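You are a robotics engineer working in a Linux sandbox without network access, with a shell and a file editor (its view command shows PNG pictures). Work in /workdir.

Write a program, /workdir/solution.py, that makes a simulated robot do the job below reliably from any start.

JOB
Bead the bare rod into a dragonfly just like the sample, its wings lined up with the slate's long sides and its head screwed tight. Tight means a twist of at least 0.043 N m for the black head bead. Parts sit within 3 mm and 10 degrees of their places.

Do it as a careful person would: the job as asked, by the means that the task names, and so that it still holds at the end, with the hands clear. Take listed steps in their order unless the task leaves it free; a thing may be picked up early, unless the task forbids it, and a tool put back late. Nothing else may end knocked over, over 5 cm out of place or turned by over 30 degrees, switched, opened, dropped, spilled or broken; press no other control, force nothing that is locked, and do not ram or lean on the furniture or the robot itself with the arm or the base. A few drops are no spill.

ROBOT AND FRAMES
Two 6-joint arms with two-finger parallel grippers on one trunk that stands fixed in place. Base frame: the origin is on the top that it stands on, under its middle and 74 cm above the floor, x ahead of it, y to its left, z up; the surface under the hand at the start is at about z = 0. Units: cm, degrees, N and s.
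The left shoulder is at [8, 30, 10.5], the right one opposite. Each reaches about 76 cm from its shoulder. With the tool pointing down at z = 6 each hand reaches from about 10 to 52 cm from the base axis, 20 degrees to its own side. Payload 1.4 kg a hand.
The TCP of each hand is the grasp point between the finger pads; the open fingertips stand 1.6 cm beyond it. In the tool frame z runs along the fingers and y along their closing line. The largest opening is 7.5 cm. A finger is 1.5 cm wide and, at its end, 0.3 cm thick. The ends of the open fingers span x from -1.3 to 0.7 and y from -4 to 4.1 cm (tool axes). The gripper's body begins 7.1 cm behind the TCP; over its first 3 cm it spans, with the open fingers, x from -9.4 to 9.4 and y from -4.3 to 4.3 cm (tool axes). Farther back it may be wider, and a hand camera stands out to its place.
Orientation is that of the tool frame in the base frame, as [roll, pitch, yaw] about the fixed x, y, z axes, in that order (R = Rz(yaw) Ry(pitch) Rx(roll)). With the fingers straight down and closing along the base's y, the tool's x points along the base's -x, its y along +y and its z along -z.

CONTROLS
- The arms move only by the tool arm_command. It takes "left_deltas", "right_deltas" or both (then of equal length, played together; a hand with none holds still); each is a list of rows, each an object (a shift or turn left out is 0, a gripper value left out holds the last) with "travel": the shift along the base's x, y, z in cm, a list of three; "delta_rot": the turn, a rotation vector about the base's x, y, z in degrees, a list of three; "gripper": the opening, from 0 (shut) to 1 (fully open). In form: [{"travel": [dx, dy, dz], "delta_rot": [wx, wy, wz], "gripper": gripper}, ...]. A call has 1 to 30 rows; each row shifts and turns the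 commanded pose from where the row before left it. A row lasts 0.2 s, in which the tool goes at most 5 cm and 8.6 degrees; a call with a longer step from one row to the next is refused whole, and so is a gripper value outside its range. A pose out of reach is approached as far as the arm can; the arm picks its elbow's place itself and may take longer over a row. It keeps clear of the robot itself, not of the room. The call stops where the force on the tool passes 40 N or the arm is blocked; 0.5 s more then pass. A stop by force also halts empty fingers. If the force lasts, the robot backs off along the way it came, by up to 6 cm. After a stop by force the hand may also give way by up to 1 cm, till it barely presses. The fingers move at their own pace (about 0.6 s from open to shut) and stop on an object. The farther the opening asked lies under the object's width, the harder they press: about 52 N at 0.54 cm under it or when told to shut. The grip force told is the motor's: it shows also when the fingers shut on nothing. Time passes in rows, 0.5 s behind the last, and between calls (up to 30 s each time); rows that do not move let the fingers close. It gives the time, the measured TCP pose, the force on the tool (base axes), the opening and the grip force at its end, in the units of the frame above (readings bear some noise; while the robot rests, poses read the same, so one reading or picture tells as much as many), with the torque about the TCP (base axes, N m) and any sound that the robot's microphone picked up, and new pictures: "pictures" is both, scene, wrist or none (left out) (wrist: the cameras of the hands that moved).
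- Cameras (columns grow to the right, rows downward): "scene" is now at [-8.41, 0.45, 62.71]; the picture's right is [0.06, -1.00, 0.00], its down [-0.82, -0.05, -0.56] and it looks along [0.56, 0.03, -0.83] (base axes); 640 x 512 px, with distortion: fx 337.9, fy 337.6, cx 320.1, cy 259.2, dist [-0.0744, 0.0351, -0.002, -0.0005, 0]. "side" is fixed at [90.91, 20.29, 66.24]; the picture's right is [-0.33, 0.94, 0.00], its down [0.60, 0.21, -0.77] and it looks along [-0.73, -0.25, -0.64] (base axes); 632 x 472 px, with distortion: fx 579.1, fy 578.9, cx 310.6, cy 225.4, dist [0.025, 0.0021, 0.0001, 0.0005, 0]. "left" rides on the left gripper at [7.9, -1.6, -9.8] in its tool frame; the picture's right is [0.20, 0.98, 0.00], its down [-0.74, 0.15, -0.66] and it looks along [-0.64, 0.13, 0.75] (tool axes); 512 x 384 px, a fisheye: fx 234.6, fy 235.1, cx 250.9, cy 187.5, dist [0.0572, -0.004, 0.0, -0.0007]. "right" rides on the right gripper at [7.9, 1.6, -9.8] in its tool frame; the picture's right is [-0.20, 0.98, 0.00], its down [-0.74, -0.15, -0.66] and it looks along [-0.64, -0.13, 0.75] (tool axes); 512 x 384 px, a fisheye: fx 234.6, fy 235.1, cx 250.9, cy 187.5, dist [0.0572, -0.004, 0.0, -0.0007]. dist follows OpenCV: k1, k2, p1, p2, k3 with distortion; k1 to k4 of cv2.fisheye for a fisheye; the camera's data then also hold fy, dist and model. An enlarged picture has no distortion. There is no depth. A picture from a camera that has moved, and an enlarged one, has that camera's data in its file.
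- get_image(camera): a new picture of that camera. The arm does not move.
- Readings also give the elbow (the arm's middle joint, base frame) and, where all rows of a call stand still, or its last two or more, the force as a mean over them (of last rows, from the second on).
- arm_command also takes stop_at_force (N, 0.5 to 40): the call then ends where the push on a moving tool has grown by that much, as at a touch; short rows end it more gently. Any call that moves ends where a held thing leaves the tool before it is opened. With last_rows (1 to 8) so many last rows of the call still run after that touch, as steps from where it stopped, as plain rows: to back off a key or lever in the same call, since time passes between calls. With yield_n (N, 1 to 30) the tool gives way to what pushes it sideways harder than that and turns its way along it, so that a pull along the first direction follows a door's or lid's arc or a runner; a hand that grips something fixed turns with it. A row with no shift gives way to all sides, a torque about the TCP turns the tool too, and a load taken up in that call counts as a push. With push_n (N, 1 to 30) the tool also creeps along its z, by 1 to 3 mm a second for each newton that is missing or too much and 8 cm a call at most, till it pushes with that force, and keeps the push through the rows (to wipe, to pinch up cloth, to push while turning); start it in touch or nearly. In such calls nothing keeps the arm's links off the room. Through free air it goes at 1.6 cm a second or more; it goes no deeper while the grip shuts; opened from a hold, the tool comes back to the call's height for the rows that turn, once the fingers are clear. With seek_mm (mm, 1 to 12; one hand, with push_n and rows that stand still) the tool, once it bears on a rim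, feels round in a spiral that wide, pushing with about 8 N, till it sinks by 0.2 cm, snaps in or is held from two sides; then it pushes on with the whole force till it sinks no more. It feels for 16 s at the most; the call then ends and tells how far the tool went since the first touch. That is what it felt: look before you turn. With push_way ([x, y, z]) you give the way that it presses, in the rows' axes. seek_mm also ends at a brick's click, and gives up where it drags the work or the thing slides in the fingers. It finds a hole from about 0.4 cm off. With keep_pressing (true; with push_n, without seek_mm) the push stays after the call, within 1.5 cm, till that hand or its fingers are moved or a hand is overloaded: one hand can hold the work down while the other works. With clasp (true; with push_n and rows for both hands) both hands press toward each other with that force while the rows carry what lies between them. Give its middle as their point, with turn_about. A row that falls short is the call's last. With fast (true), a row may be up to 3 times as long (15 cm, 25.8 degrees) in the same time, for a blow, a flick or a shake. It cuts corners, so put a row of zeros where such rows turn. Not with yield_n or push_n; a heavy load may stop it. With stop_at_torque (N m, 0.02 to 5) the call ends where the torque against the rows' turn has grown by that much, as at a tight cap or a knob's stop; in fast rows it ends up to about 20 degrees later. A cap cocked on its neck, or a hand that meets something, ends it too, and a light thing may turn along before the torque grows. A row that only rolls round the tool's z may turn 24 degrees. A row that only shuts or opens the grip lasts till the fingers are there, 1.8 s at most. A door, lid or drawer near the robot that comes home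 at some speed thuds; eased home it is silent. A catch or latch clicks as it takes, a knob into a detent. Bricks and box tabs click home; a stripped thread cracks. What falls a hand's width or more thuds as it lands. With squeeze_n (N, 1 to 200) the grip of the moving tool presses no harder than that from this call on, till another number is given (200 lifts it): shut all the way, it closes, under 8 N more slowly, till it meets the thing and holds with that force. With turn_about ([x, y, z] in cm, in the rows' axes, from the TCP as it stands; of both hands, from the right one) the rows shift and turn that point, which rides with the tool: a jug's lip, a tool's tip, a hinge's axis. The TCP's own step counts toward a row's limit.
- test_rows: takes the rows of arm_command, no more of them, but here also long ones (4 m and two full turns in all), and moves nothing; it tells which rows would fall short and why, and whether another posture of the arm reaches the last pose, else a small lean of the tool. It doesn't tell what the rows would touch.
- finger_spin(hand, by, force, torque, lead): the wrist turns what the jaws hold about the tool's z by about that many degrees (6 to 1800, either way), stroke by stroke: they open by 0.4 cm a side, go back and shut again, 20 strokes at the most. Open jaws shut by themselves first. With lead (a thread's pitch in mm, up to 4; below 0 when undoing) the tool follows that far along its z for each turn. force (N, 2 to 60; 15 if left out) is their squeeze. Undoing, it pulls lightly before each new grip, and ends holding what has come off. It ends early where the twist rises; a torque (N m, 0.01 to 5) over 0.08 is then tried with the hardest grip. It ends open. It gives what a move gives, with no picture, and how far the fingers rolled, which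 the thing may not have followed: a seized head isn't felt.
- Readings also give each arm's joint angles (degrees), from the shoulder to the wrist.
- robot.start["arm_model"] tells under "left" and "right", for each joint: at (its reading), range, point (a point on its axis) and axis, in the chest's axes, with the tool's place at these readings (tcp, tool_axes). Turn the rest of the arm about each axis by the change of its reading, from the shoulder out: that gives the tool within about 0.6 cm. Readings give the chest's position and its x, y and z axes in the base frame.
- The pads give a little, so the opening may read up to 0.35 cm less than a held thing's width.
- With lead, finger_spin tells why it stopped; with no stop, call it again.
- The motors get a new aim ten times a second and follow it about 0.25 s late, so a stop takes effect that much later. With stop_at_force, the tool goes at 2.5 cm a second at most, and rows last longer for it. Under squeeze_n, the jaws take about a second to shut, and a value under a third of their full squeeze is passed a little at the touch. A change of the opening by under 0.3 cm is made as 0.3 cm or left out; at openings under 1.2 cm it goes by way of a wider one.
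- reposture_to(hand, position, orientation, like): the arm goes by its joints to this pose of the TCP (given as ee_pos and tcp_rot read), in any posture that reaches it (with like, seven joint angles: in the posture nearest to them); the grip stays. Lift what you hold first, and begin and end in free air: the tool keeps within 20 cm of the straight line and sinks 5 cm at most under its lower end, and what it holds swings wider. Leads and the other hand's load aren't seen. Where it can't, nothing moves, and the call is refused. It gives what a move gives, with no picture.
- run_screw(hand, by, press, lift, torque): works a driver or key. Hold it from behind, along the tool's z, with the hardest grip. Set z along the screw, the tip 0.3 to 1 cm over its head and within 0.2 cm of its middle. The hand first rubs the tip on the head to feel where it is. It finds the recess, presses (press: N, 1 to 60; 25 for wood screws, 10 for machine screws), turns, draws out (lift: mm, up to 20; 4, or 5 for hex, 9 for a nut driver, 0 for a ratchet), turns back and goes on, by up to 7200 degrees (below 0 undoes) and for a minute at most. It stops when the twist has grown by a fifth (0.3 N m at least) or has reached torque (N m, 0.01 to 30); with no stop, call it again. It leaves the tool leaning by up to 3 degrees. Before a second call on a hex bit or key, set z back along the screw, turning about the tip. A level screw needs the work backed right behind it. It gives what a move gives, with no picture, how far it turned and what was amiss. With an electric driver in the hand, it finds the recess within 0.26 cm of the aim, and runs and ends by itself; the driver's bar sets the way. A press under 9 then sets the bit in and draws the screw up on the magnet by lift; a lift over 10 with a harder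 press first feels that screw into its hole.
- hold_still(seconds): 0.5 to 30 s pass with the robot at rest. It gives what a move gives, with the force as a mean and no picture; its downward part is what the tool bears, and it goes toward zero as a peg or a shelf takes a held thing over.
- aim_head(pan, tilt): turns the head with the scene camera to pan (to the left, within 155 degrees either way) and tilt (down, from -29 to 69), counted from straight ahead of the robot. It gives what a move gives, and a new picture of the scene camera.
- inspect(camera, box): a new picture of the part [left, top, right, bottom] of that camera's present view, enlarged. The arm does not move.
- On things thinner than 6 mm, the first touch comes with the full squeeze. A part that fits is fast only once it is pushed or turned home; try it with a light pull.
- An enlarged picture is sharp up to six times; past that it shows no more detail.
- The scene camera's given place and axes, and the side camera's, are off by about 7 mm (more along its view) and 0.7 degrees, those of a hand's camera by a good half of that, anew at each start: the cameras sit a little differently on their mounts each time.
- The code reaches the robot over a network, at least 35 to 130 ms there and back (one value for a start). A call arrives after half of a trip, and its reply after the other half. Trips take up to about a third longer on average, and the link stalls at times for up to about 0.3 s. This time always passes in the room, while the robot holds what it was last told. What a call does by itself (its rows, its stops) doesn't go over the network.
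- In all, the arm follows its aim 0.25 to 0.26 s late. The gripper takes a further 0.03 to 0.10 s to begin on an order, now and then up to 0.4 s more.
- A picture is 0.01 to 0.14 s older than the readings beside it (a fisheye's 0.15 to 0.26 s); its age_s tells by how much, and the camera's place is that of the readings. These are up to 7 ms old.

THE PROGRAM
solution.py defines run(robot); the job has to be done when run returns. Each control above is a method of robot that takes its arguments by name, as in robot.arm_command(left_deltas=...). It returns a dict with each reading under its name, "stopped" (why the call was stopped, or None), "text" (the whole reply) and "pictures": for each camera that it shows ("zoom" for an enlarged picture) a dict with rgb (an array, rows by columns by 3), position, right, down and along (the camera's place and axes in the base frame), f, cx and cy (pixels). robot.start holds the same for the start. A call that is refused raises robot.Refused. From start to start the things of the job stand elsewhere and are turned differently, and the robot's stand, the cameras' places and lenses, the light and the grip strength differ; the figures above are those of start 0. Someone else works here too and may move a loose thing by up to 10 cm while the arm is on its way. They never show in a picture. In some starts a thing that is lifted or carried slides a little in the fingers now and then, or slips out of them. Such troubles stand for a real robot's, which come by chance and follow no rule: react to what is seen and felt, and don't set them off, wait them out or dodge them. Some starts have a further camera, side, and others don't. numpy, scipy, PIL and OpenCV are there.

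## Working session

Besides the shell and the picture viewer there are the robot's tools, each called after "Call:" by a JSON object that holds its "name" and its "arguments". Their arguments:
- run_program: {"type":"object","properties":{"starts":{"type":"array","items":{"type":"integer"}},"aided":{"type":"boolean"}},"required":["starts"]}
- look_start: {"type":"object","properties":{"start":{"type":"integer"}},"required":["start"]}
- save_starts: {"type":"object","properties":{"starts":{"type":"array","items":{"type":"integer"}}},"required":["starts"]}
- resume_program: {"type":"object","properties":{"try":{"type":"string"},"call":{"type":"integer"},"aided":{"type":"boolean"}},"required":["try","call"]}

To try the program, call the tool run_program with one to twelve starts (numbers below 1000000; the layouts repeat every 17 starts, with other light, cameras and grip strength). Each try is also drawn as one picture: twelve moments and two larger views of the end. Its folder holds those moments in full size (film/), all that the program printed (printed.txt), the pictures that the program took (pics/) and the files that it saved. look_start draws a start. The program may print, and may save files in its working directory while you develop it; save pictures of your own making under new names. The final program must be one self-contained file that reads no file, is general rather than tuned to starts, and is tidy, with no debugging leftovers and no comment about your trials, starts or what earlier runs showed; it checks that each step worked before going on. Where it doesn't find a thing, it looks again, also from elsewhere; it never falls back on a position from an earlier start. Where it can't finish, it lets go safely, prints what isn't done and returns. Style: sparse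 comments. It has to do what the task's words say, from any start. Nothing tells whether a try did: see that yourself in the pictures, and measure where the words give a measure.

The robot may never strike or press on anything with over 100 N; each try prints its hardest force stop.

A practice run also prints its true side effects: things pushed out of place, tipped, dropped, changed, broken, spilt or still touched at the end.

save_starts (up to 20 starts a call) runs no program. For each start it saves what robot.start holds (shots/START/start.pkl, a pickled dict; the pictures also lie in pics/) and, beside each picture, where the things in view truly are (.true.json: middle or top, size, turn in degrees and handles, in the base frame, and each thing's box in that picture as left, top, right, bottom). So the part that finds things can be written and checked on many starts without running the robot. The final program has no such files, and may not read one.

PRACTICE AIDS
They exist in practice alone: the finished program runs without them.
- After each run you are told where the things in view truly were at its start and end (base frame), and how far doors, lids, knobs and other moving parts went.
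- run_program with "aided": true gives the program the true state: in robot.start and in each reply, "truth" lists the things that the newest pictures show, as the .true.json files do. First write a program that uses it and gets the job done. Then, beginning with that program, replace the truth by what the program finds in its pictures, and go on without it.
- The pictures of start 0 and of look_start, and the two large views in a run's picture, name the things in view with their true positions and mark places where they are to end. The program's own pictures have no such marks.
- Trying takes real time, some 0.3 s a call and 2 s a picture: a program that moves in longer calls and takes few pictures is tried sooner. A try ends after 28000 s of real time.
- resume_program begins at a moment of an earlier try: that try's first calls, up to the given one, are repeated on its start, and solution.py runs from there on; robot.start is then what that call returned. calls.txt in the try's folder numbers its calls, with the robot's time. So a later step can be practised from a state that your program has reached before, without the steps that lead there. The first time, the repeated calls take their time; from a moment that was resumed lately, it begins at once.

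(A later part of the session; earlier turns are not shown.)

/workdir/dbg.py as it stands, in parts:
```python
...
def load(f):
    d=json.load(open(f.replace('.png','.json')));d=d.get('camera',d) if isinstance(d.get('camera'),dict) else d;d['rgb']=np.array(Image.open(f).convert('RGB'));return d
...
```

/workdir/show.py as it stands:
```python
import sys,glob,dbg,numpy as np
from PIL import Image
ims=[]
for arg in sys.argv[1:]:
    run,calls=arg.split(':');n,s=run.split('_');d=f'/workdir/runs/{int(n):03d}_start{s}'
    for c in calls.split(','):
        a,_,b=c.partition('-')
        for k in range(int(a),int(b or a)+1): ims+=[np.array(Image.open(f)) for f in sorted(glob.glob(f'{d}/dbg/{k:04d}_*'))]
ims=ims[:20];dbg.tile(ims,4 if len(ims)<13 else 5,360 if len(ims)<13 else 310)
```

View /workdir/v/m.png

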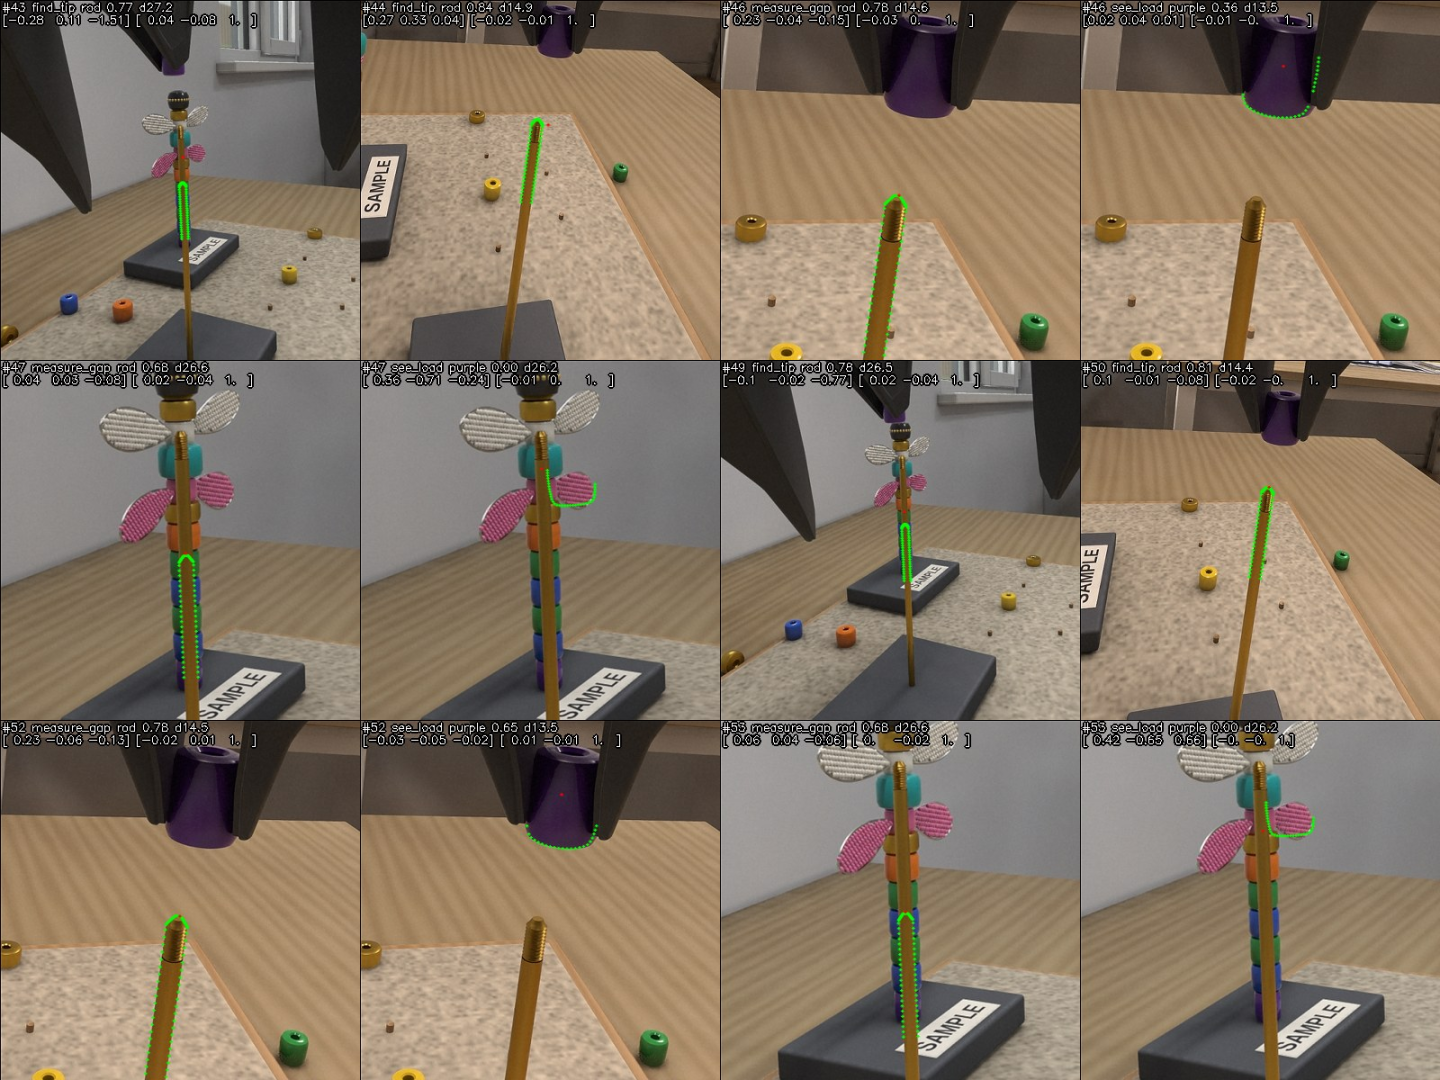

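```bash
cd /workdir; grep -v " sink " runs/028_start47/log.txt | cut -c1-230 | grep -A32 -m1 "choose_grasp  white"; cat runs/028_start47/printed.txt
```

```text
653#376 choose_grasp  white[21.48 14.79  2.82]z[-0. -0.  1.]x-0s0.96 0 -> G(3.0 l white az10 t40 sl0 w3.2) 
657#379 examine L white[21.48 14.79  2.82]z[-0. -0.  1.]x-0s0.96 -> [21.11 14.34  2.86]z[ 0.03 -0.    1.  ]x1 TRUE white [21.7, 15.1, 3.5] y0.0 t0
685#393 close_in L white [21.11 14.34  2.86]z[-0.  0.  1.]x1 [-0.62 -0.12  1.3 ]z[ 0.63  0.12 -0.77]x-169 -> [19.19 13.81  3.3 ]z[-0.  0.  1.]x1 corner [18.85 13.74  3.37] miss [-2.12 -0.58  0.88] err [-0.  -0.1  0.5  2.9 -0.  -4.
693#396 look_at_load L !! the white wings is not in the fingers
693#396 add_part  0 !! the white wings is not in the fingers
703#411 survey [38.25  5.1   1.  ]z[0. 0. 1.]x-1 [38.08  4.07  2.8 ]z[0. 0. 1.]x-1 ['pu', 'bl', 'gr', 'bl', 'gr', 'or', 'go', 'pi', 'te', 'wh', 'go', 'he'] yellow[54.7  2.4  1.7]t0s1.2 red[22.7 -2.7  1.6]t0s1.2 gold[32.4 18.2  1.4
703#411 choose_grasp  white[ 3.8  -2.29  1.89]z[ 0. -0.  1.]x24s0.41 0.50 -> None 
703#411 add_part  0.50 !! the white wings is out of reach
710#424 survey [38.26  5.1   1.  ]z[0. 0. 1.]x-1 [38.09  4.07  2.8 ]z[0. 0. 1.]x-1 ['pu', 'bl', 'gr', 'bl', 'gr', 'or', 'go', 'pi', 'te', 'wh', 'go', 'he'] yellow[54.7  2.4  1.7]t0s1.2 red[22.7 -2.7  1.6]t0s1.2 gold[32.4 18.2  1.4
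710#424 choose_grasp  white[ 3.82 -2.29  1.89]z[ 0. -0.  1.]x24s0.36 1.00 -> None 
710#424 add_part  1.00 !! the white wings is out of reach
717#437 survey [38.26  5.08  1.  ]z[0. 0. 1.]x-1 [38.09  4.05  2.8 ]z[0. 0. 1.]x-1 ['pu', 'bl', 'gr', 'bl', 'gr', 'or', 'go', 'pi', 'te', 'wh', 'go', 'he'] yellow[54.7  2.4  1.7]t0s1.2 red[22.7 -2.8  1.6]t0s1.2 gold[32.4 18.2  1.4
717#437 choose_grasp  white[ 3.81 -2.31  1.89]z[ 0. -0.  1.]x25s0.38 1.50 -> None 
717#437 add_part  1.50 !! the white wings is out of reach
717#437 end
Setback: the white wings is not in the fingers.
Setback: the white wings is out of reach.
Setback: the white wings is out of reach.
Setback: the white wings is out of reach.
time [717.1, 437] done 9
```

```bash
cd /workdir; grep -v " sink " runs/028_start37/log.txt | cut -c1-230 | grep -A32 -m1 "choose_grasp  white"; cat runs/028_start37/printed.txt
```

```text
616#359 choose_grasp  white[20.56 16.78  2.82]z[-0. -0.  1.]x-0s1.03 0 -> G(5.0 r white az10 t40 sl0 w3.2) 
625#363 examine R white[20.56 16.78  2.82]z[-0. -0.  1.]x-0s1.03 -> [20.01 16.72  3.12]z[ 0.03 -0.02  1.  ]x1 TRUE white [20.5, 16.0, 3.5] y0.0 t0
686#397 close_in R white [20.01 16.72  3.12]z[-0.  0.  1.]x1 [-0.62 -0.12  1.3 ]z[ 0.63  0.13 -0.77]x-169 !! the fingers could not be brought round the white wings
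686#397 add_part  0 !! the fingers could not be brought round the white wings
694#411 survey [37.51  7.34  1.  ]z[0. 0. 1.]x0 [37.39  6.32  2.8 ]z[0. 0. 1.]x0 ['pu', 'bl', 'gr', 'bl', 'gr', 'or', 'go', 'pi', 'te', 'wh', 'go', 'he'] gold[33.8 18.2  1.4]t0s1.2 red[22.1 -0.8  1.6]t0s1.2 yellow[54.   4.9  1.8]t
694#411 choose_grasp  white[20.56 16.78  2.82]z[-0. -0.  1.]x-0s1.02 0.50 -> G(5.0 r white az10 t40 sl0 w3.2) 
705#414 examine R white[20.56 16.78  2.82]z[-0. -0.  1.]x-0s1.02 -> [20.11 16.74  3.16]z[ 0.03 -0.02  1.  ]x1 TRUE white [20.5, 16.0, 3.5] y0.0 t0
735#429 close_in R white [20.11 16.74  3.16]z[-0.  0.  1.]x1 [-0.62 -0.12  1.3 ]z[ 0.63  0.12 -0.77]x-169 -> [20.37 16.75  2.96]z[-0.  0.  1.]x1 corner [19.97 16.53  2.66] miss [-0.01 -0.18 -0.12] err [ 1.3 -0.  -0.4 -3.5  1.4  2.
742#433 look_at_load R -> None white[ 0.23 -0.41  1.65]z[-0.65 -0.01 -0.76]x-166s1.00 w1.34
751#436 look_at_load R -> None white[ 0.23 -0.41  1.65]z[-0.65 -0.01 -0.76]x-166s1.00 w1.34
751#437 find_tip  L -> True [ 0.25 -0.05 -0.29]
751#438 find_tip  R -> True [ 0.01 -0.09 -0.11]
754#441 measure_gap  R -> [-0.08  0.07  1.18] ax[0. 0.] TRUE slate [37.5, 5.5, 9.5] y0.0 t0 | white [37.1, 5.9, 20.3] y-9.0 t1
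763#445 measure_gap  R -> [-0.18 -0.19  0.73] ax[-0.01 -0.02] TRUE slate [37.5, 5.5, 9.5] y0.0 t0 | white [37.2, 5.7, 19.9] y-9.0 t1
769#450 slide_on  R 0.73 -> False 
769#451 look_at_load R -> None white[ 0.23 -0.41  1.65]z[-0.65 -0.01 -0.76]x-166s1.00 w1.34
769#452 find_tip  L -> True [ 0.26 -0.03 -0.44]
769#453 find_tip  R -> True [-0.07  0.09 -0.12]
771#456 measure_gap  R -> [ 0.06 -0.06  1.32] ax[ 0.   -0.01] TRUE slate [37.5, 5.5, 9.5] y0.0 t0 | white [37.1, 5.8, 20.5] y-11.0 t2
790#462 measure_gap  R -> [-0.5  -0.17  0.81] ax[-0.01 -0.01] TRUE slate [37.5, 5.5, 9.5] y0.0 t0 | white [36.8, 5.7, 20.0] y-11.0 t3
808#468 measure_gap  R -> [ 0.09 -0.34  0.66] ax[-0.01 -0.01] TRUE slate [37.5, 5.5, 9.5] y0.0 t0 | white [37.1, 5.5, 19.8] y-11.0 t2
813#471 measure_gap  R -> [ 0.13 -0.11  0.5 ] ax[-0.01 -0.01] TRUE slate [37.5, 5.5, 9.5] y0.0 t0 | white [37.0, 5.7, 19.6] y-11.0 t2
823#475 measure_gap  R -> [-0.17 -0.05  0.66] ax[-0.01 -0.02] TRUE slate [37.5, 5.5, 9.5] y0.0 t0 | white [36.8, 5.8, 19.8] y-11.0 t2
825#477 slide_on  R 0.66 -> True 
826#478 HEARD  thud
829#480 shows_threaded  L -> False TRUE slate [37.5, 5.5, 9.5] y0.0 t0 | pink [37.5, 5.5, 12.4] y-180.0 t0 | white [37.2, 14.7, 1.6] y46.0 t116
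832#482 shows_threaded  R -> False TRUE slate [37.5, 5.5, 9.5] y0.0 t0 | pink [37.5, 5.5, 12.4] y-180.0 t0 | white [37.2, 14.7, 1.6] y46.0 t116
832#482 add_part  0.50 !! the white wings did not go on the rod
842#497 survey [37.52  7.34  1.  ]z[0. 0. 1.]x0 [37.4   6.31  2.8 ]z[0. 0. 1.]x0 ['pu', 'bl', 'gr', 'bl', 'gr', 'or', 'go', 'pi', 'te', 'wh', 'go', 'he'] red[22.1 -0.8  1.6]t0s1.2 gold[33.8 18.2  1.4]t0s1.2 yellow[54.   4.9  1.7]t
852#499 shows_threaded  L -> False TRUE slate [37.5, 5.5, 9.5] y0.0 t0 | pink [37.5, 5.5, 12.4] y-180.0 t0 | white [37.2, 14.7, 1.6] y46.0 t116
861#502 shows_threaded  R -> False TRUE slate [37.5, 5.5, 9.5] y0.0 t0 | pink [37.5, 5.5, 12.4] y-180.0 t0 | white [37.2, 14.7, 1.6] y46.0 t116
861#502 choose_grasp  white[36.12 15.59  2.89]z[-0.  0.  1.]x46s0.54 1.00 -> G(3.5 l white az36 t28 sl0 w3.2) 
865#505 examine L white[36.12 15.59  2.89]z[-0.  0.  1.]x46s0.54 -> [39.04 17.33  1.47]z[-0.04  0.02  1.  ]x41 TRUE white [37.2, 14.7, 1.6] y46.0 t116
Setback: the fingers could not be brought round the white wings.
Setback: the white wings did not go on the rod.
Setback: the white wings is not in the fingers.
Setback: the white wings is not where it was.
time [923.0, 538] done 9
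```

```bash
cd /workdir; rm -f v/m.png; python show.py 28_47:378-396 28_37:362-380,429-433; awk -F'[ #]' '$2>=377 && $2<=397' runs/028_start47/moves.txt | cut -c1-200
```

```text
657#377 l travel/follow/_play q [ 65.9 -23.1 134.1  52.9 129.1  76.5] q-aim [ 0.3 -1.2 -0.2  0.5  0.6  0.3] c [22.39 13.67  6.47] w 3.46 f [-1.  2.  0.] dm [-0.04 -0.02  0.  ]
660#380 l glide/follow/_play q [ 69.2 -24.4 141.   48.8 129.3  81.7] q-aim [ 0.1 -0.  -0.3  0.3 -0.1  0.2] c [21.08 13.89  3.74] w 3.15 f [0. 2. 1.] dm [ 0.03 -0.03 -0.  ]
664#381 l close_in/settle/_play q [ 69.2 -24.1 142.   48.1 129.5  81.7] q-aim [0.1 0.1 0.1 0.4 0.1 0.2] c [21.   14.15  3.24] w 3.15 f [ 0.  2. -0.] dm [-0.02 -0.05  0.02]
669#383 l close_in/settle/_play q [ 71.4 -24.4 141.1  50.1 129.7  84.6] q-aim [-0.2 -0.4  0.1 -0.1 -0.  -0.2] c [20.39 13.75  3.67] w 3.15 f [ 0.  2. -0.] dm [-0.02 -0.02 -0.01]
673#385 l close_in/settle/_play q [ 73.5 -23.6 140.3  52.1 129.8  86.9] q-aim [ 0.   0.1  0.2 -0.2 -0.1 -0.3] c [19.77 13.56  3.75] w 3.15 f [ 1.  1. -1.] dm [ 0.01 -0.02  0.  ]
678#387 l close_in/settle/_play q [ 74.4 -23.9 139.7  53.3 129.9  88.4] q-aim [-0.2 -0.4 -0.  -0.1 -0.  -0.3] c [19.49 13.36  4.08] w 3.15 f [ 0.  2. -0.] dm [-0.02 -0.07  0.  ]
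682#389 l close_in/settle/_play q [ 76.5 -23.2 138.9  55.6 130.   91.3] q-aim [-0.  -0.2  0.1  0.1 -0.1  0.1] c [18.84 13.35  4.2 ] w 3.15 f [-0.  2.  0.] dm [-0.02 -0.01  0.  ]
684#391 l _sink/sink/_play q [ 76.2 -19.5 139.   55.4 129.8  91. ] q-aim [-0.3  0.8  0.1 -0.2 -0.2 -0.3] c [18.75 13.81  3.06] w 3.15 f [-0. -0. -0.] dm [-0.03  0.01 -0.04]
685#392 l _sink/sink/_play q [ 76.1 -20.6 139.   55.4 129.8  91. ] q-aim [-0.1  0.1  0.   0.   0.   0. ] c [18.85 13.74  3.37] w 3.15 f [-0.  1. -0.] dm [ 0.01  0.05 -0.04]
689#394 l pick/grip/_play q [ 76.  -20.5 139.   55.6 129.8  91. ] q-aim [-0.2  0.2  0.   0.2  0.   0. ] c [18.84 13.81  3.35] w 0.21 f [-0.  1. -1.] dm [-0.    0.01 -0.02]
691#395 l glide/follow/_play q [ 76.2 -21.4 136.2  60.  129.8  91. ] q-aim [ 0.2 -0.   0.1  0.6  0.   0.1] c [18.7  14.06  4.77] w 0.21 f [-0.  3. -0.] dm [-0.01 -0.   -0.03]
693#396 l glide/follow/_play q [ 74.2 -18.  129.9  62.4 129.8  88.8] q-aim [ 0.   1.3 -0.3  0.7  0.1  0.2] c [19.72 12.8   6.6 ] w 0.21 f [-1. -2. -1.] dm [ 0.01 -0.03  0.01]
697#397 r travel/follow/_play q [ -7.8 -49.6 113.4  66.5  90.1   2.7] q-aim [ 0.1 -0.  -0.6  0.2 -0.1  0.3] c [ 22.73 -33.01  23.15] w 3.65 f [-0.  1. -1.] dm [-0.03  0.02 -0.02]
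```

View /workdir/v/m.png

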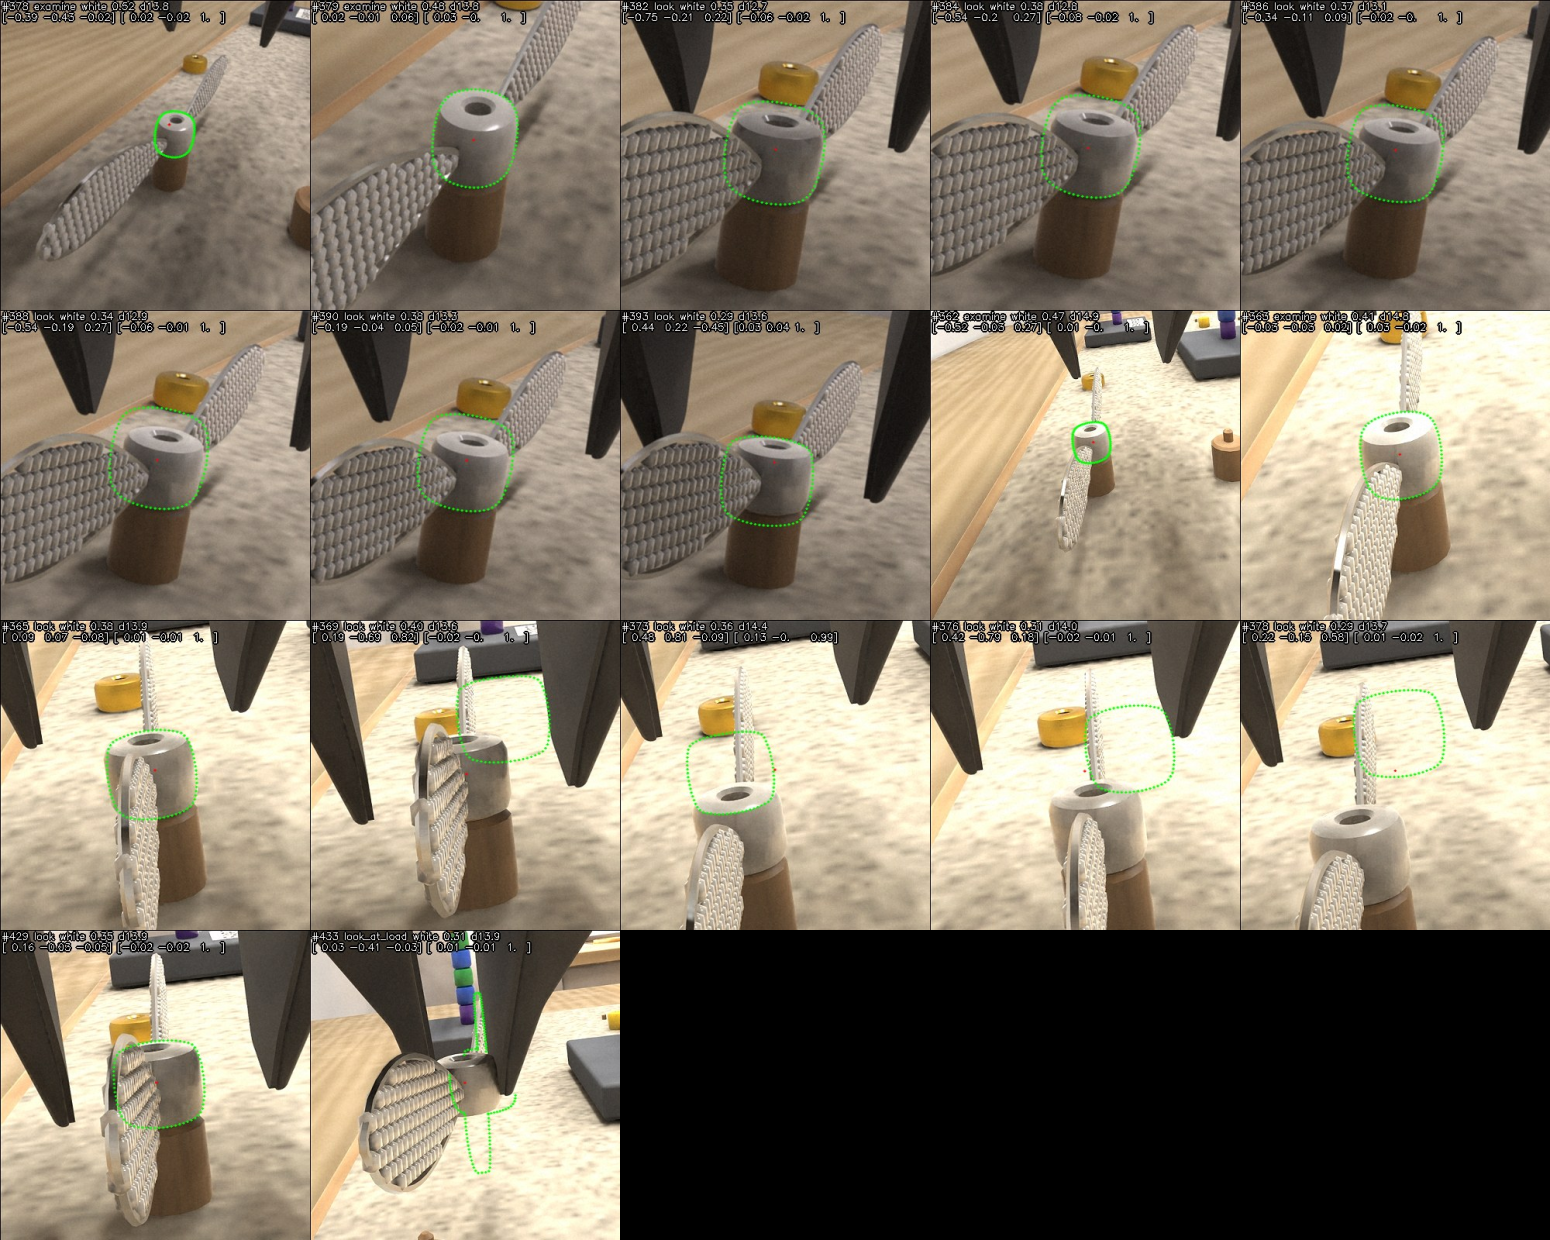

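```bash
cd /workdir; rm -f v/m.png; python show.py 28_37:444-450,474-477; grep -h "look_at_load.*\(white\|pink\)" runs/028_start*/log.txt | awk '{$1="";print}' | uniq | cut -c14-110 | head -50
```

```text
 L -> None pink[ 0.37 -0.02 1.58]z[-0.72 0.06 -0.69]x166s1.00 w1.41
 L -> None pink[0.36 0.03 1.6 ]z[-0.71 0.03 -0.7 ]x165s1.00 w1.41
 L -> None white[0.21 0.38 1.49]z[-0.61 -0.03 -0.79]x-168s1.00 w1.36
 L -> None white[0.2 0.61 1.41]z[-0.6 -0.04 -0.8 ]x-169s1.00 w1.35
 L -> None white[0.02 0.45 1.41]z[-0.59 0.03 -0.81]x-167s1.00 w1.35
 L -> None white[0. 0.6 1.48]z[-0.59 0.02 -0.81]x-167s1.00 w1.35
 L -> None white[-0.05 0.62 1.43]z[-0.58 0.02 -0.82]x-167s1.00 w1.34
 L -> None white[-0.07 0.57 1.43]z[-0.57 0.03 -0.82]x-166s1.00 w1.34
 L -> None white[0.22 0.02 1.6 ]z[-0.64 -0.07 -0.76]x-180s1.00 w1.42
 L -> None white[ 0.2 -0.1 1.65]z[-0.64 -0.09 -0.76]x-179s1.00 w1.41
 L !! the pink wings is not in the fingers
 R -> None pink[ 0.33 -0.1 1.26]z[-0.71 -0.05 -0.7 ]x-164s1.00 w1.41
 R -> None pink[ 0.18 -0.04 1.15]z[-0.74 -0.03 -0.67]x-163s1.00 w1.39
 R -> None white[ 0.23 -0.41 1.65]z[-0.65 -0.01 -0.76]x-166s1.00 w1.34
 L !! the white wings is not in the fingers
 R -> None pink[ 0.39 -0. 1.63]z[-0.64 -0. -0.77]x167s1.00 w1.39
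 R -> None white[0.32 0.03 1.32]z[-0.64 0.04 -0.76]x180s1.00 w1.43
 R -> None white[0.36 0.03 1.29]z[-0.64 0.04 -0.76]x180s1.00 w1.43
 L -> None pink[0.36 0. 1.44]z[-0.63 -0.01 -0.77]x-167s1.00 w1.4
 L -> None pink[0.46 0.32 1.42]z[-0.67 -0.01 -0.75]x-168s1.00 w1.4
 L -> None white[0.5 0. 1.42]z[-0.77 0.01 -0.64]x-164s1.00 w1.36
 L -> None pink[ 0.46 -0.05 1.31]z[-0.21 -0.02 -0.98]x170s1.00 w1.4
 L -> None pink[ 0.48 -0.05 1.28]z[-0.2 -0.02 -0.98]x170s1.00 w1.4
 L -> None pink[0.02 0.08 1.63]z[-0.67 0.09 -0.73]x168s1.00 w1.4
 L -> None pink[0.18 0.02 1.74]z[-0.69 0.08 -0.71]x168s1.00 w1.4
 R -> None white[ 0.6 -0.1 1.59]z[-0.7 -0.02 -0.72]x-166s1.00 w1.44
 R -> None white[ 0.6 -0.1 1.59]z[-0.7 -0.02 -0.72]x-166s1.00 w1.4
 L -> None pink[ 0.24 -0.01 1.43]z[-0.66 -0. -0.75]x167s1.00 w1.4
 L -> None pink[ 0.27 -0.01 1.43]z[-0.71 0.01 -0.7 ]x167s1.00 w1.4
 L -> None white[0.54 0.16 1.15]z[-0.77 0.07 -0.63]x-164s1.00 w1.36
 L -> None white[0.58 0.18 1.17]z[-0.78 0.07 -0.62]x-164s1.00 w1.36
 L -> None white[0.58 0.18 1.17]z[-0.78 0.07 -0.62]x-164s1.00 w1.34
 L -> None white[ 0.27 -0.01 1.5 ]z[-0.57 -0.07 -0.82]x-167s1.00 w1.4
 L -> None white[0.31 0.04 1.45]z[-0.57 -0.07 -0.82]x-167s1.00 w1.4
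 L -> None pink[0.18 0.06 1.5 ]z[-0.71 -0.01 -0.7 ]x-180s1.00 w1.44
 L -> None pink[0.2 0.02 1.47]z[-0.71 -0.02 -0.7 ]x-179s1.00 w1.44
 L -> None white[-0.04 0.02 1.32]z[-0.6 0.02 -0.8 ]x168s1.00 w1.41
 L -> None white[ 0.1 -0.01 1.46]z[-0.6 0.03 -0.8 ]x167s1.00 w1.41
 L -> None pink[ 0.27 -0.01 1.43]z[-0.58 0.01 -0.82]x168s1.00 w1.39
 L -> None pink[ 0.26 -0. 1.45]z[-0.58 0.01 -0.81]x167s1.00 w1.39
 L !! the white wings is not in the fingers
 L -> None pink[0.19 0.04 1.78]z[-0.81 -0.02 -0.59]x-163s1.00 w1.41
 L -> None pink[0.23 0. 1.79]z[-0.82 -0.03 -0.58]x-162s1.00 w1.41
 L -> None white[ 0.17 -0.01 1.42]z[-0.5 -0.04 -0.87]x-170s1.00 w1.41
 L -> None white[ 0.19 -0.02 1.39]z[-0.5 -0.05 -0.87]x-169s1.00 w1.41
```

View /workdir/v/m.png

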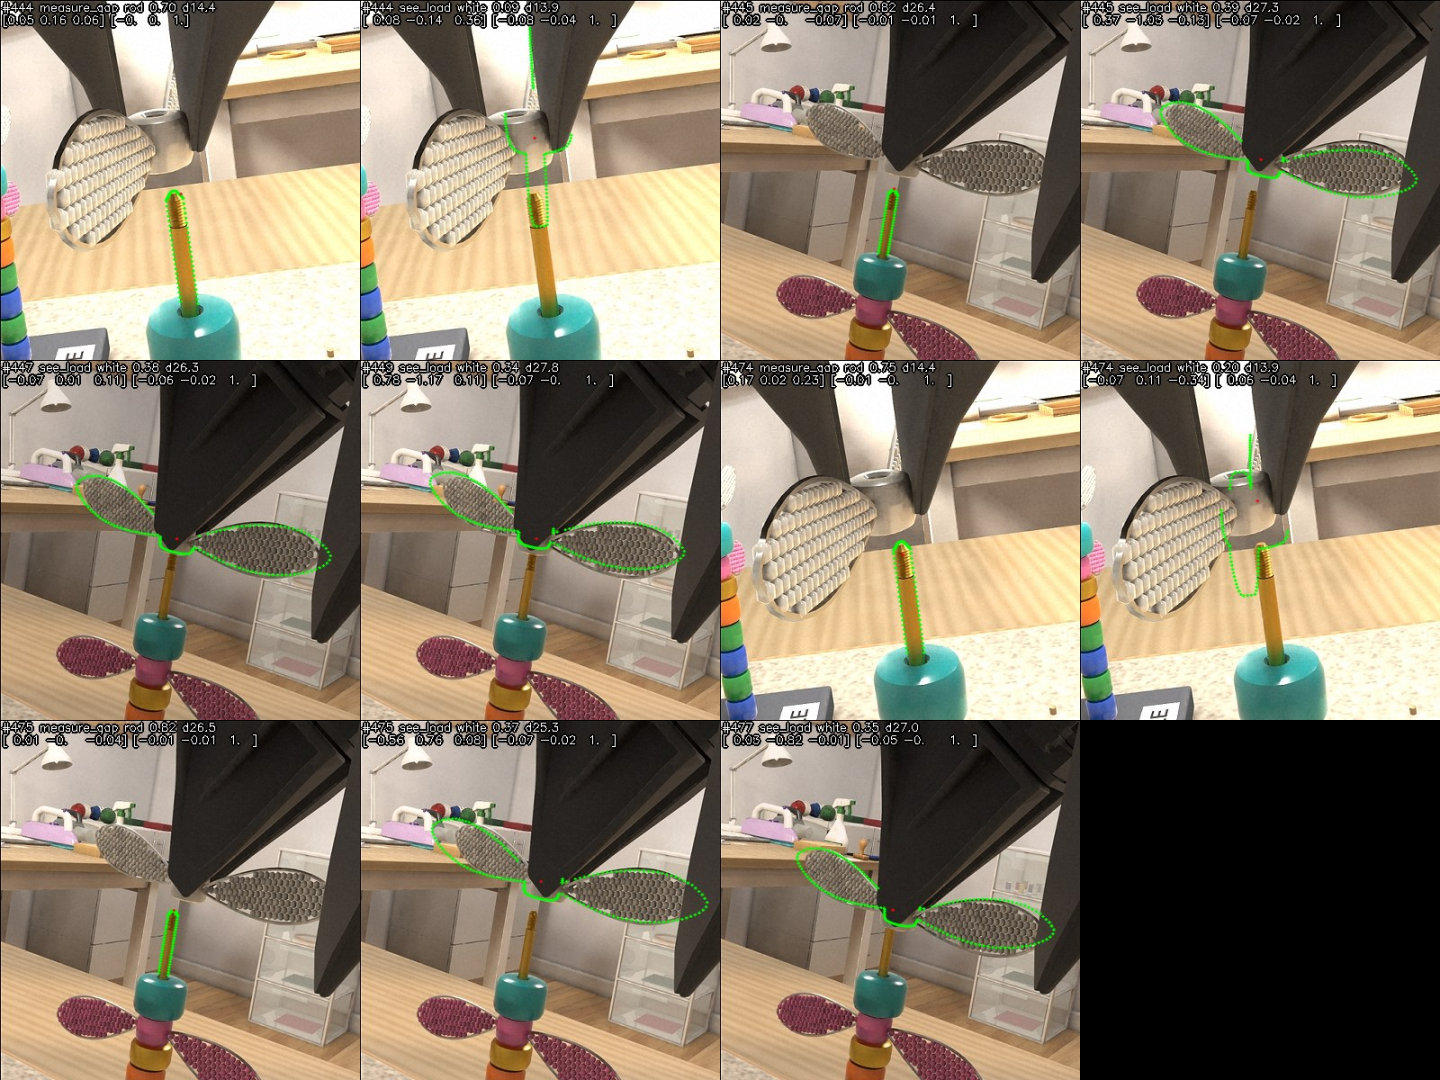

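```bash
cd /workdir; cat runs/028_start36/printed.txt; grep -v " sink \|find_tip\|measure_gap\|slide_on\|HEARD\|SAVED\|-> None None\|shows_threaded\|survey" runs/028_start36/log.txt | cut -c1-250 | grep -B3 -A42 -m1 "STOP" | grep -v "blue\|green\|orange"
```

```text
Setback: the left arm was held up: stopped in row 7 (left hand): the arm was blocked (arm near the other arm); the commanded pose is now the measured one.
Setback: the gold bead is not in the fingers.
Setback: the fingers could not be brought round the gold bead.
Setback: the left arm was held up: stopped in row 6 (left hand): the held thing left the tool; the commanded pose is now the measured one.
Setback: the pink wings is not in the fingers.
Setback: the pink wings is not in the fingers.
Setback: the pink wings is not in the fingers.
time [839.9, 502] done 7
128#79 STOP stopped in row 7 (left hand): the arm was blocked (arm near the other arm); the commanded pose is now the measured one [([52.0, -12.7, 0.0, 97.9, 60.8, 107.9, 24.5], [3.61, 32.99, 36.32], [-2.5, 1.0, -2.9]), ([72.1, 0.3, 0.0, 124.8, 16.8,
128#79 add_part  0 !! the left arm was held up: stopped in row 7 (left hand): the arm was blocked (arm near the other arm); the commanded pose is now the measured one
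142#86 touch_down R 2.50 -> True 
147#89 set_down  R -> None 
502#282 choose_grasp  gold[27.71  3.51  1.39]z[ 0. -0.  1.]x0s1.20 0 -> G(0.8 l gold az-50 t35 sl0 w3.5) 
502#282 choose_grasp  gold[71.42  4.53  0.59]z[-0.  0.  1.]x-0s1.09 0 -> G(30.2 l gold az36 t45 sl-31 w2.8) 
514#286 examine L gold[71.42  4.53  0.59]z[-0.  0.  1.]x-0s1.09 -> [71.57  4.29  0.72]z[0.02 0.03 1.  ]x-0 TRUE gold [27.4, 3.3, 1.5] y-46.0 t0 | gold [71.3, 4.5, 0.5] y-130.0 t180
550#306 close_in L gold [71.5   4.48  0.68]z[-0. -0.  1.]x-0 [-0.92  0.02  1.71]z[ 0.79  0.12 -0.6 ]x-117 -> [73.52  3.73  0.73]z[-0. -0.  1.]x-0 corner [73.54  3.12  1.24] miss [ 1.95 -1.08  0.23] err [-0.5 -0.   0.4  0.9 -0.5 -0.4  0.6  0.2 -0.5]
557#309 look_at_load L !! the gold bead is not in the fingers
557#309 add_part  0 !! the gold bead is not in the fingers
564#323 choose_grasp  gold[27.72  3.54  1.39]z[ 0. -0.  1.]x-0s1.20 0.50 -> G(0.7 l gold az-45 t40 sl0 w3.5) 
564#323 choose_grasp  gold[75.4   2.53  0.63]z[-0.  0.  1.]x0s1.05 0.50 -> G(42.7 l gold az45 t47 sl-52 w2.8) 
576#326 examine L gold[75.4   2.53  0.63]z[-0.  0.  1.]x0s1.05 -> [75.38  2.42  0.69]z[-0.01  0.02  1.  ]x1 TRUE gold [27.4, 3.3, 1.5] y-46.0 t0 | gold [75.3, 2.5, 0.5] y148.0 t180
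666#370 close_in L gold [75.39  2.51  0.62]z[ 0. -0.  1.]x1 [-1.13  0.05  1.79]z[ 0.9   0.13 -0.42]x-95 !! the fingers could not be brought round the gold bead
666#370 add_part  0.50 !! the fingers could not be brought round the gold bead
```

```bash
cd /workdir; grep -v "find_tip\|measure_gap\|slide_on\|HEARD\|SAVED\|-> None None\|shows_threaded\|survey" runs/028_start50/log.txt | cut -c1-230 | grep -A32 -m1 "choose_grasp  gold"
```

```text
479#262 choose_grasp  gold[48.8   9.22  1.52]z[0. 0. 1.]x-0s1.21 0 -> G(0.6 l gold az-26 t35 sl0 w3.5) 
479#262 choose_grasp  gold[69.55 -1.48  1.59]z[0. 0. 1.]x-0s1.12 0 -> G(21.6 l gold az13 t49 sl-24 w2.8) 
486#265 examine L gold[69.55 -1.48  1.59]z[0. 0. 1.]x-0s1.12 -> [69.87 -1.82  2.13]z[0.02 0.02 1.  ]x-0 TRUE gold [48.3, 9.1, 1.5] y18.0 t0 | gold [69.1, -1.7, 1.5] y-39.0 t0
495#270 sink l 1.91 b-0.15 got 0.01 r72 sink_to
496#271 sink l 1.90 b0.00 got 2.03 r72 sink_to
498#273 sink l -1.50 b0.00 got -2.48 r72 close_in
510#278 sink l 0.20 b-0.15 got -0.33 r72 sink_to
512#279 sink l 0.53 b0.00 got 0.97 r72 sink_to
513#280 sink l -0.45 b-0.15 got -1.76 r72 sink_to
514#281 sink l 1.31 b-0.30 got 1.50 r72 sink_to
516#283 sink l -1.50 b0.00 got 0.26 r72 close_in
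531#290 sink l 0.97 b-0.15 got 0.70 r71 sink_to
532#291 sink l 0.27 b0.00 got -0.74 r72 sink_to
534#292 sink l 1.02 b0.15 got -0.06 r72 sink_to
535#293 sink l 1.08 b0.30 got -0.02 r73 sink_to
537#295 sink l -1.50 b0.00 got -0.78 r73 close_in
547#300 sink l 1.02 b-0.15 got 0.71 r72 sink_to
549#301 sink l 0.31 b0.00 got 0.93 r72 sink_to
550#302 sink l -0.62 b-0.15 got -0.61 r72 sink_to
550#303 close_in L gold [69.78 -1.56  1.67]z[-0. -0.  1.]x0 [-0.87  0.22  1.58]z[ 0.79 -0.09 -0.6 ]x-143 -> [71.23 -4.17  2.23]z[-0. -0.  1.]x0 corner [70.98 -4.08  2.56] miss [ 1.21 -2.3   0.76] err [-0.   0.5  0.   1.7  0.6 -2.6
557#306 look_at_load L !! the gold bead is not in the fingers
557#306 add_part  0 !! the gold bead is not in the fingers
568#321 choose_grasp  gold[49.04  9.28  1.27]z[0. 0. 1.]x-0s1.17 0.50 -> G(7.1 l gold az-7 t35 sl0 w3.5) 
568#321 choose_grasp  gold[70.19 -3.64  1.58]z[ 0. -0.  1.]x-0s1.11 0.50 -> G(21.8 r gold az-7 t49 sl24 w2.8) 
580#324 examine R gold[70.19 -3.64  1.58]z[ 0. -0.  1.]x-0s1.11 -> [70.1  -3.4   1.51]z[ 0.01 -0.01  1.  ]x-0 TRUE gold [48.3, 9.1, 1.5] y18.0 t0 | gold [69.7, -3.9, 1.5] y-57.0 t0
588#328 sink r 1.65 b-0.15 got 1.23 r69 sink_to
590#329 sink r 0.42 b0.00 got -0.04 r69 sink_to
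591#330 sink r 0.46 b0.15 got -0.51 r69 sink_to
593#331 sink r 0.97 b0.30 got 0.78 r69 sink_to
593#332 close_in R gold [70.11 -3.56  1.51]z[-0.  0.  1.]x-0 [-0.84 -0.31  1.58]z[ 0.78  0.17 -0.6 ]x149 -> [70.28 -3.43  1.39]z[-0.  0.  1.]x-0 corner [70.56 -3.16  1.71] miss [0.48 0.18 0.07] err [-0.6  0.3 -0.2 -3.1 -1.6 -2.2 -
600#335 look_at_load R !! the gold bead is not in the fingers
600#335 add_part  0.50 !! the gold bead is not in the fingers
607#349 choose_grasp  gold[49.04  9.24  1.27]z[ 0. -0.  1.]x-0s1.18 1.00 -> G(6.0 l gold az-11 t35 sl0 w3.5) 
```

```bash
cd /workdir; cat src/e_room.py; sed -n '/^def attitude/,/^def /p;/^class Chain/,$p' src/a_geom.py; python - <<'E'
import pickle,json,glob,numpy as np
s=pickle.load(open('shots/0/start.pkl','rb'));print(s['arm_model']['left'])
E
```

```text
# ---------------------------------------------------------------- keeping clear of things

FINGER_BALLS = np.array([(x, 0, z, r) for z, r in ((1.45, 0.16), (0.95, 0.24), (0.3, 0.35), (-0.7, 0.52), (-2.1, 0.78), (-4, 1.1))
                         for x in np.linspace(0.7 - r, 1.18 * z - 2.4 + 1.5 * r, 3)])
HAND_BALLS = np.array([(x, y, -7.5, 2.2) for x in (-1.3, -4.4, -7.5) for y in (-2.2, 0, 2.2)]
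                      + [(-4.4, 0, z, 3.2) for z in (-11.5, -14.5, -17.5, -20.5)]
                      + [(-8, 0, -16.6, 2.6), (1, 0, -12.5, 1), (3.5, 0, -12, 1), (6, 0, -11.5, 1)])
LINK_RADIUS = 3.8
ARM_GAP = 1.8  # the room that the robot itself wants between its arms
TABLE = Part(Shape('table', block([300, 300, 20]), None), Pose(-10 * Z, np.eye(3)))
FIXTURES = [*(Part(Shape('trunk', lathe([(r, 0), (r, top)]), None), Pose(0 * Z, np.eye(3))) for r, top in ((5.5, 9), (3.6, 75))),
            *(Part(Shape('wall', block([20, 300, 200]), None), Pose((room + 10) * heading(way), turn(Z * way)))
              for way, room in ((90, 45.3), (-90, 45.3), (180, 25)))]


def finger_balls(opening):
    return np.vstack([FINGER_BALLS + np.outer(side * (opening / 2 + FINGER_BALLS[:, 3]), [0, 1, 0, 0]) for side in (1, -1)])


def body(arm, q, opening, load=None):
    """Middles and radii of balls that cover the arm in each posture; those of the fingers come first."""
    balls = [finger_balls(opening), HAND_BALLS, [(8.9, -1.8 * arm.side, -11, 1.7)]]
    if load:
        spots = [0 * Z] + [blade.points.mean(0) * k for blade in load.shape.blades for k in (0.5, 1, 1.55)]
        balls.append(np.c_[load.pose.out(spots), np.full(len(spots), 1.1)])
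    balls = np.vstack(balls)
    p, R, joints, axes = arm.chain.forward(q)
    shoulder, elbow, wrist = joints.transpose(1, 0, 2)[1:4]
    crook = elbow + 0.15 * (wrist - elbow) + 0.2 * np.cross(wrist - elbow, axes[:, 2])
    links = np.concatenate([np.linspace(shoulder, elbow, 7, axis=1)[:, 1:-1], np.linspace(crook, wrist, 6, axis=1),
                            np.linspace(elbow - 5.2 * axes[:, 2], elbow + 5.2 * axes[:, 2], 3, axis=1)], 1)
    middles = np.concatenate([p[:, None] + balls[:, :3] @ R.transpose(0, 2, 1), links], 1)
    return middles, np.r_[balls[:, 3], np.full(links.shape[1], LINK_RADIUS)]


def distance_to(parts, points, cap=9.0):
    """From each point to the nearest of the parts."""
    flat = np.reshape(points, (-1, 3))
    nearest = np.full(len(flat), cap)
    for part in parts:
        for solid in (part.shape, *part.shape.blades):
            low, high = solid.points.min(0), solid.points.max(0)
            rounding = solid.radius if solid is part.shape and len(solid.points) > 8 else 0
            corners = part.pose.out(block(high - low) + (high + low) / 2)
            near = np.flatnonzero(flat[:, 2] < corners[:, 2].max() + cap)
            near = near[np.abs(flat[near, 1] - corners[:, 1].mean()) < np.ptp(corners[:, 1]) / 2 + cap]
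            x, y, z = (np.abs(part.pose.into(flat[near]) - (high + low) / 2) - (high - low) / 2).T
            aside = outside(x + rounding, y + rounding) - rounding
            nearest[near] = np.minimum(nearest[near], outside(aside, z))
    return nearest.reshape(np.shape(points)[:-1])


def outside(a, b):
    return np.hypot(np.maximum(a, 0), np.maximum(b, 0)) + np.minimum(np.maximum(a, b), 0)


def clearance(arm, q, opening, parts, load=None, other=None):
    """The room around the arm in each posture; other is a second arm with its posture."""
    middles, radii = body(arm, q, opening, load)
    room = (distance_to(parts, middles) - radii).min(1)
    if other:
        theirs, their_radii = body(*other, other[0].width)
        gaps = cdist(middles.reshape(-1, 3), theirs[0]) - their_radii - ARM_GAP
        room = np.minimum(room, (gaps.min(1).reshape(len(room), -1) - radii).min(1))
    return room


def find_path(arm, goal, room_at, margin, rng):
    """Postures that lead to the goal with the margin kept, except close to both ends."""
    ends = np.array([arm.q, goal])
    end_room, vias = np.minimum(room_at(ends), margin) - 0.15, []
    for q in ends:
        pose = arm.chain.pose(q)
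        back = unit((arm.chain.base - pose.p) * [1, 1, 0])
        vias += [pose.shifted(Z * up + back * out) for up in (0.5, 5, 10, 16, 23) for out in (0, 5, 12)]
    for share, reach, z, tilt in rng.uniform([-0.3, 22, 10, 30], [1.3, 58, 34, 70], (60, 4)):
        way = np.interp(share, [-0.3, 1.3], np.sort([bearing(arm.chain.pose(q).p - arm.chain.base) for q in ends]) + [-20, 20])
        vias.append(Pose(arm.chain.base * [1, 1, 0] + reach * heading(way) + Z * z, attitude(way, tilt)))
    vias = arm.chain.solve(vias)[0]
    nodes = np.vstack([ends, vias[room_at(vias) > min(margin, end_room.min() + 0.5)]])
    places = arm.chain.forward(nodes)[0]
    lengths = cdist(places, places) + 0.2 * cdist(nodes, nodes) + 3
    checked = set()
    for _ in range(250):
        _, came_from = dijkstra(lengths, indices=1, return_predecessors=True)
        if came_from[0] < 0:
            break
        path = [0]
        while path[-1] != 1:
            path.append(came_from[path[-1]])
        for a, b in sorted(set(zip(path, path[1:])) - checked):
            q = np.linspace(nodes[a], nodes[b], int(lengths[a, b] / 1.5))
            needed = np.minimum(margin, (end_room + 0.12 * cdist(arm.chain.forward(q)[0], places[:2])).min(1))
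            if np.any(room_at(q) < needed):
                lengths[a, b] = lengths[b, a] = 0
                break
            checked.add((a, b))
        else:
            return nodes[path[1:]]
    return None
def attitude(azimuth, tilt, roll=0):
    """Tool axes for fingers that lean forward by tilt, toward azimuth."""
    return turn(Z * azimuth) @ turn(-Y * tilt) @ np.diag([-1., 1, -1]) @ turn(Z * roll)


@dataclass
class Pose:
    p: np.ndarray
    R: np.ndarray

    def __matmul__(self, other):
        return Pose(self.out(other.p), self.R @ other.R)

    def out(self, points):
        return np.asarray(points) @ self.R.T + self.p

    def into(self, points):
        return (np.asarray(points) - self.p) @ self.R

    def inverse(self):
        return Pose(-self.p @ self.R, self.R.T)

    def shifted(self, by):
        return Pose(self.p + by, self.R)

    def turned(self, R, about):
        return Pose(about + R @ (self.p - about), R @ self.R)


def damped_step(Jt, error):
class Chain:
    """Kinematics of one arm, for many postures at once."""
    USED = [0, 1, 3, 4, 5, 6]

    def __init__(self, model, chest):
        self.at = np.array(model['at'])[self.USED]
        self.low, self.high = np.array(model['range'], float)[self.USED].T + [[3], [-3]]
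        self.low[2] = 22
        self.points = chest.out(np.array(model['point'])[self.USED])
        self.axes = unit(np.array(model['axis'])[self.USED]) @ chest.R.T
        self.skews = np.array([np.cross(np.eye(3), a) for a in self.axes])
        self.tool = chest @ Pose(np.array(model['tcp']), turn(turn_of(np.array(model['tool_axes']).T)))
        self.base = self.points[0]

    def adjusted(self, errors):
        """The chain with offsets on its six joints and on its place."""
        chain, shift = copy(self), errors[6:]
        chain.at, chain.points, chain.tool = self.at - errors[:6], self.points + shift, self.tool.shifted(shift)
        return chain

    def forward(self, q):
        """Tool places, tool axes, joint places and joint axes."""
        a = np.radians(np.atleast_2d(q) - self.at)[:, :, None, None]
        steps = np.eye(3) + np.sin(a) * self.skews + (1 - np.cos(a)) * (self.skews @ self.skews)
        R, t = np.tile(np.eye(3), (len(a), 1, 1)), np.zeros((len(a), 3))
        joints, axes = [], []
        for i in range(6):
            joints.append(R @ self.points[i] + t)
            axes.append(R @ self.axes[i])
            R = R @ steps[:, i]
            t = joints[-1] - R @ self.points[i]
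        return R @ self.tool.p + t, R @ self.tool.R, np.stack(joints, 1), np.stack(axes, 1)

    def pose(self, q):
        p, R, _, _ = self.forward(q)
        return Pose(p[0], R[0])

    def solve(self, poses, seed=None, tolerance=0.05):
        """Joint angles for each pose, and whether they reach it. At a joint's end the place counts for more than the turn."""
        goal_p, goal_R = np.array([g.p for g in poses]), np.array([g.R for g in poses])
        q = np.zeros((len(poses), 6)) + ([0, 35, 75, 40, 90, 0] if seed is None else seed)
        if seed is None:
            wrists = goal_p + goal_R @ self.tool.into(self.points[5]) - self.base
            q[:, 0] = self.at[0] + self.axes[0, 2] * bearing(wrists.T)
        left, busy = np.zeros(len(q)), np.arange(len(q))
        for _ in range(30):
            p, R, joints, axes = self.forward(q[busy])
            error = np.hstack([goal_p[busy] - p, 20 * np.radians(turn_of(goal_R[busy] @ R.transpose(0, 2, 1)))])
            left[busy] = norm(error, axis=1)
            Jt = np.concatenate([np.cross(axes, p[:, None] - joints), 20 * axes], 2)
            stuck = np.where(damped_step(Jt, error) < 0, q[busy] <= self.low, q[busy] >= self.high)
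            weights = np.where(stuck.any(1, keepdims=True), [1, 1, 1, 0.2, 0.2, 0.2], 1)
            step = damped_step(Jt * ~stuck[..., None] * weights[:, None], error * weights)
            q[busy] = np.clip(q[busy] + step, self.low, self.high)
            busy = busy[np.abs(step).max(1) > 0.005]
            if not len(busy):
                break
        return q, left < tolerance

{'at': [0.58, 25.2, 0.0, 76.19, 79.32, 89.35, 0.76], 'range': [[-148.0, 173.0], [-88.0, 118.0], [0.0, 0.0], [2.0, 175.0], [-88.0, 88.0], [2.0, 178.0], [-118.0, 118.0]], 'point': [[6.0, 30.0, -4.09], [8.0, 29.98, 0.0], [8.0, 29.98, 0.0], [19.24, 29.86, 23.89], [44.44, 29.61, 24.94], [48.3, 29.57, 17.49], [44.31, 29.57, 14.01]], 'axis': [[0.0, 0.0, -1.0], [0.0102, 0.9999, 0.0], [0.0, 0.0, 0.0], [0.0102, 0.9999, 0.0], [0.0102, 0.9999, 0.0], [0.9999, -0.0102, -0.0124], [0.0125, 0.0112, 0.9999]], 'slides': [False, False, False, False, False, False, False], 'tcp': [39.74, 29.41, 0.96], 'tool_axes': [[-0.9999, -0.0031, 0.0125], [-0.0032, 0.9999, -0.0112], [-0.0125, -0.0112, -0.9999]]}
```

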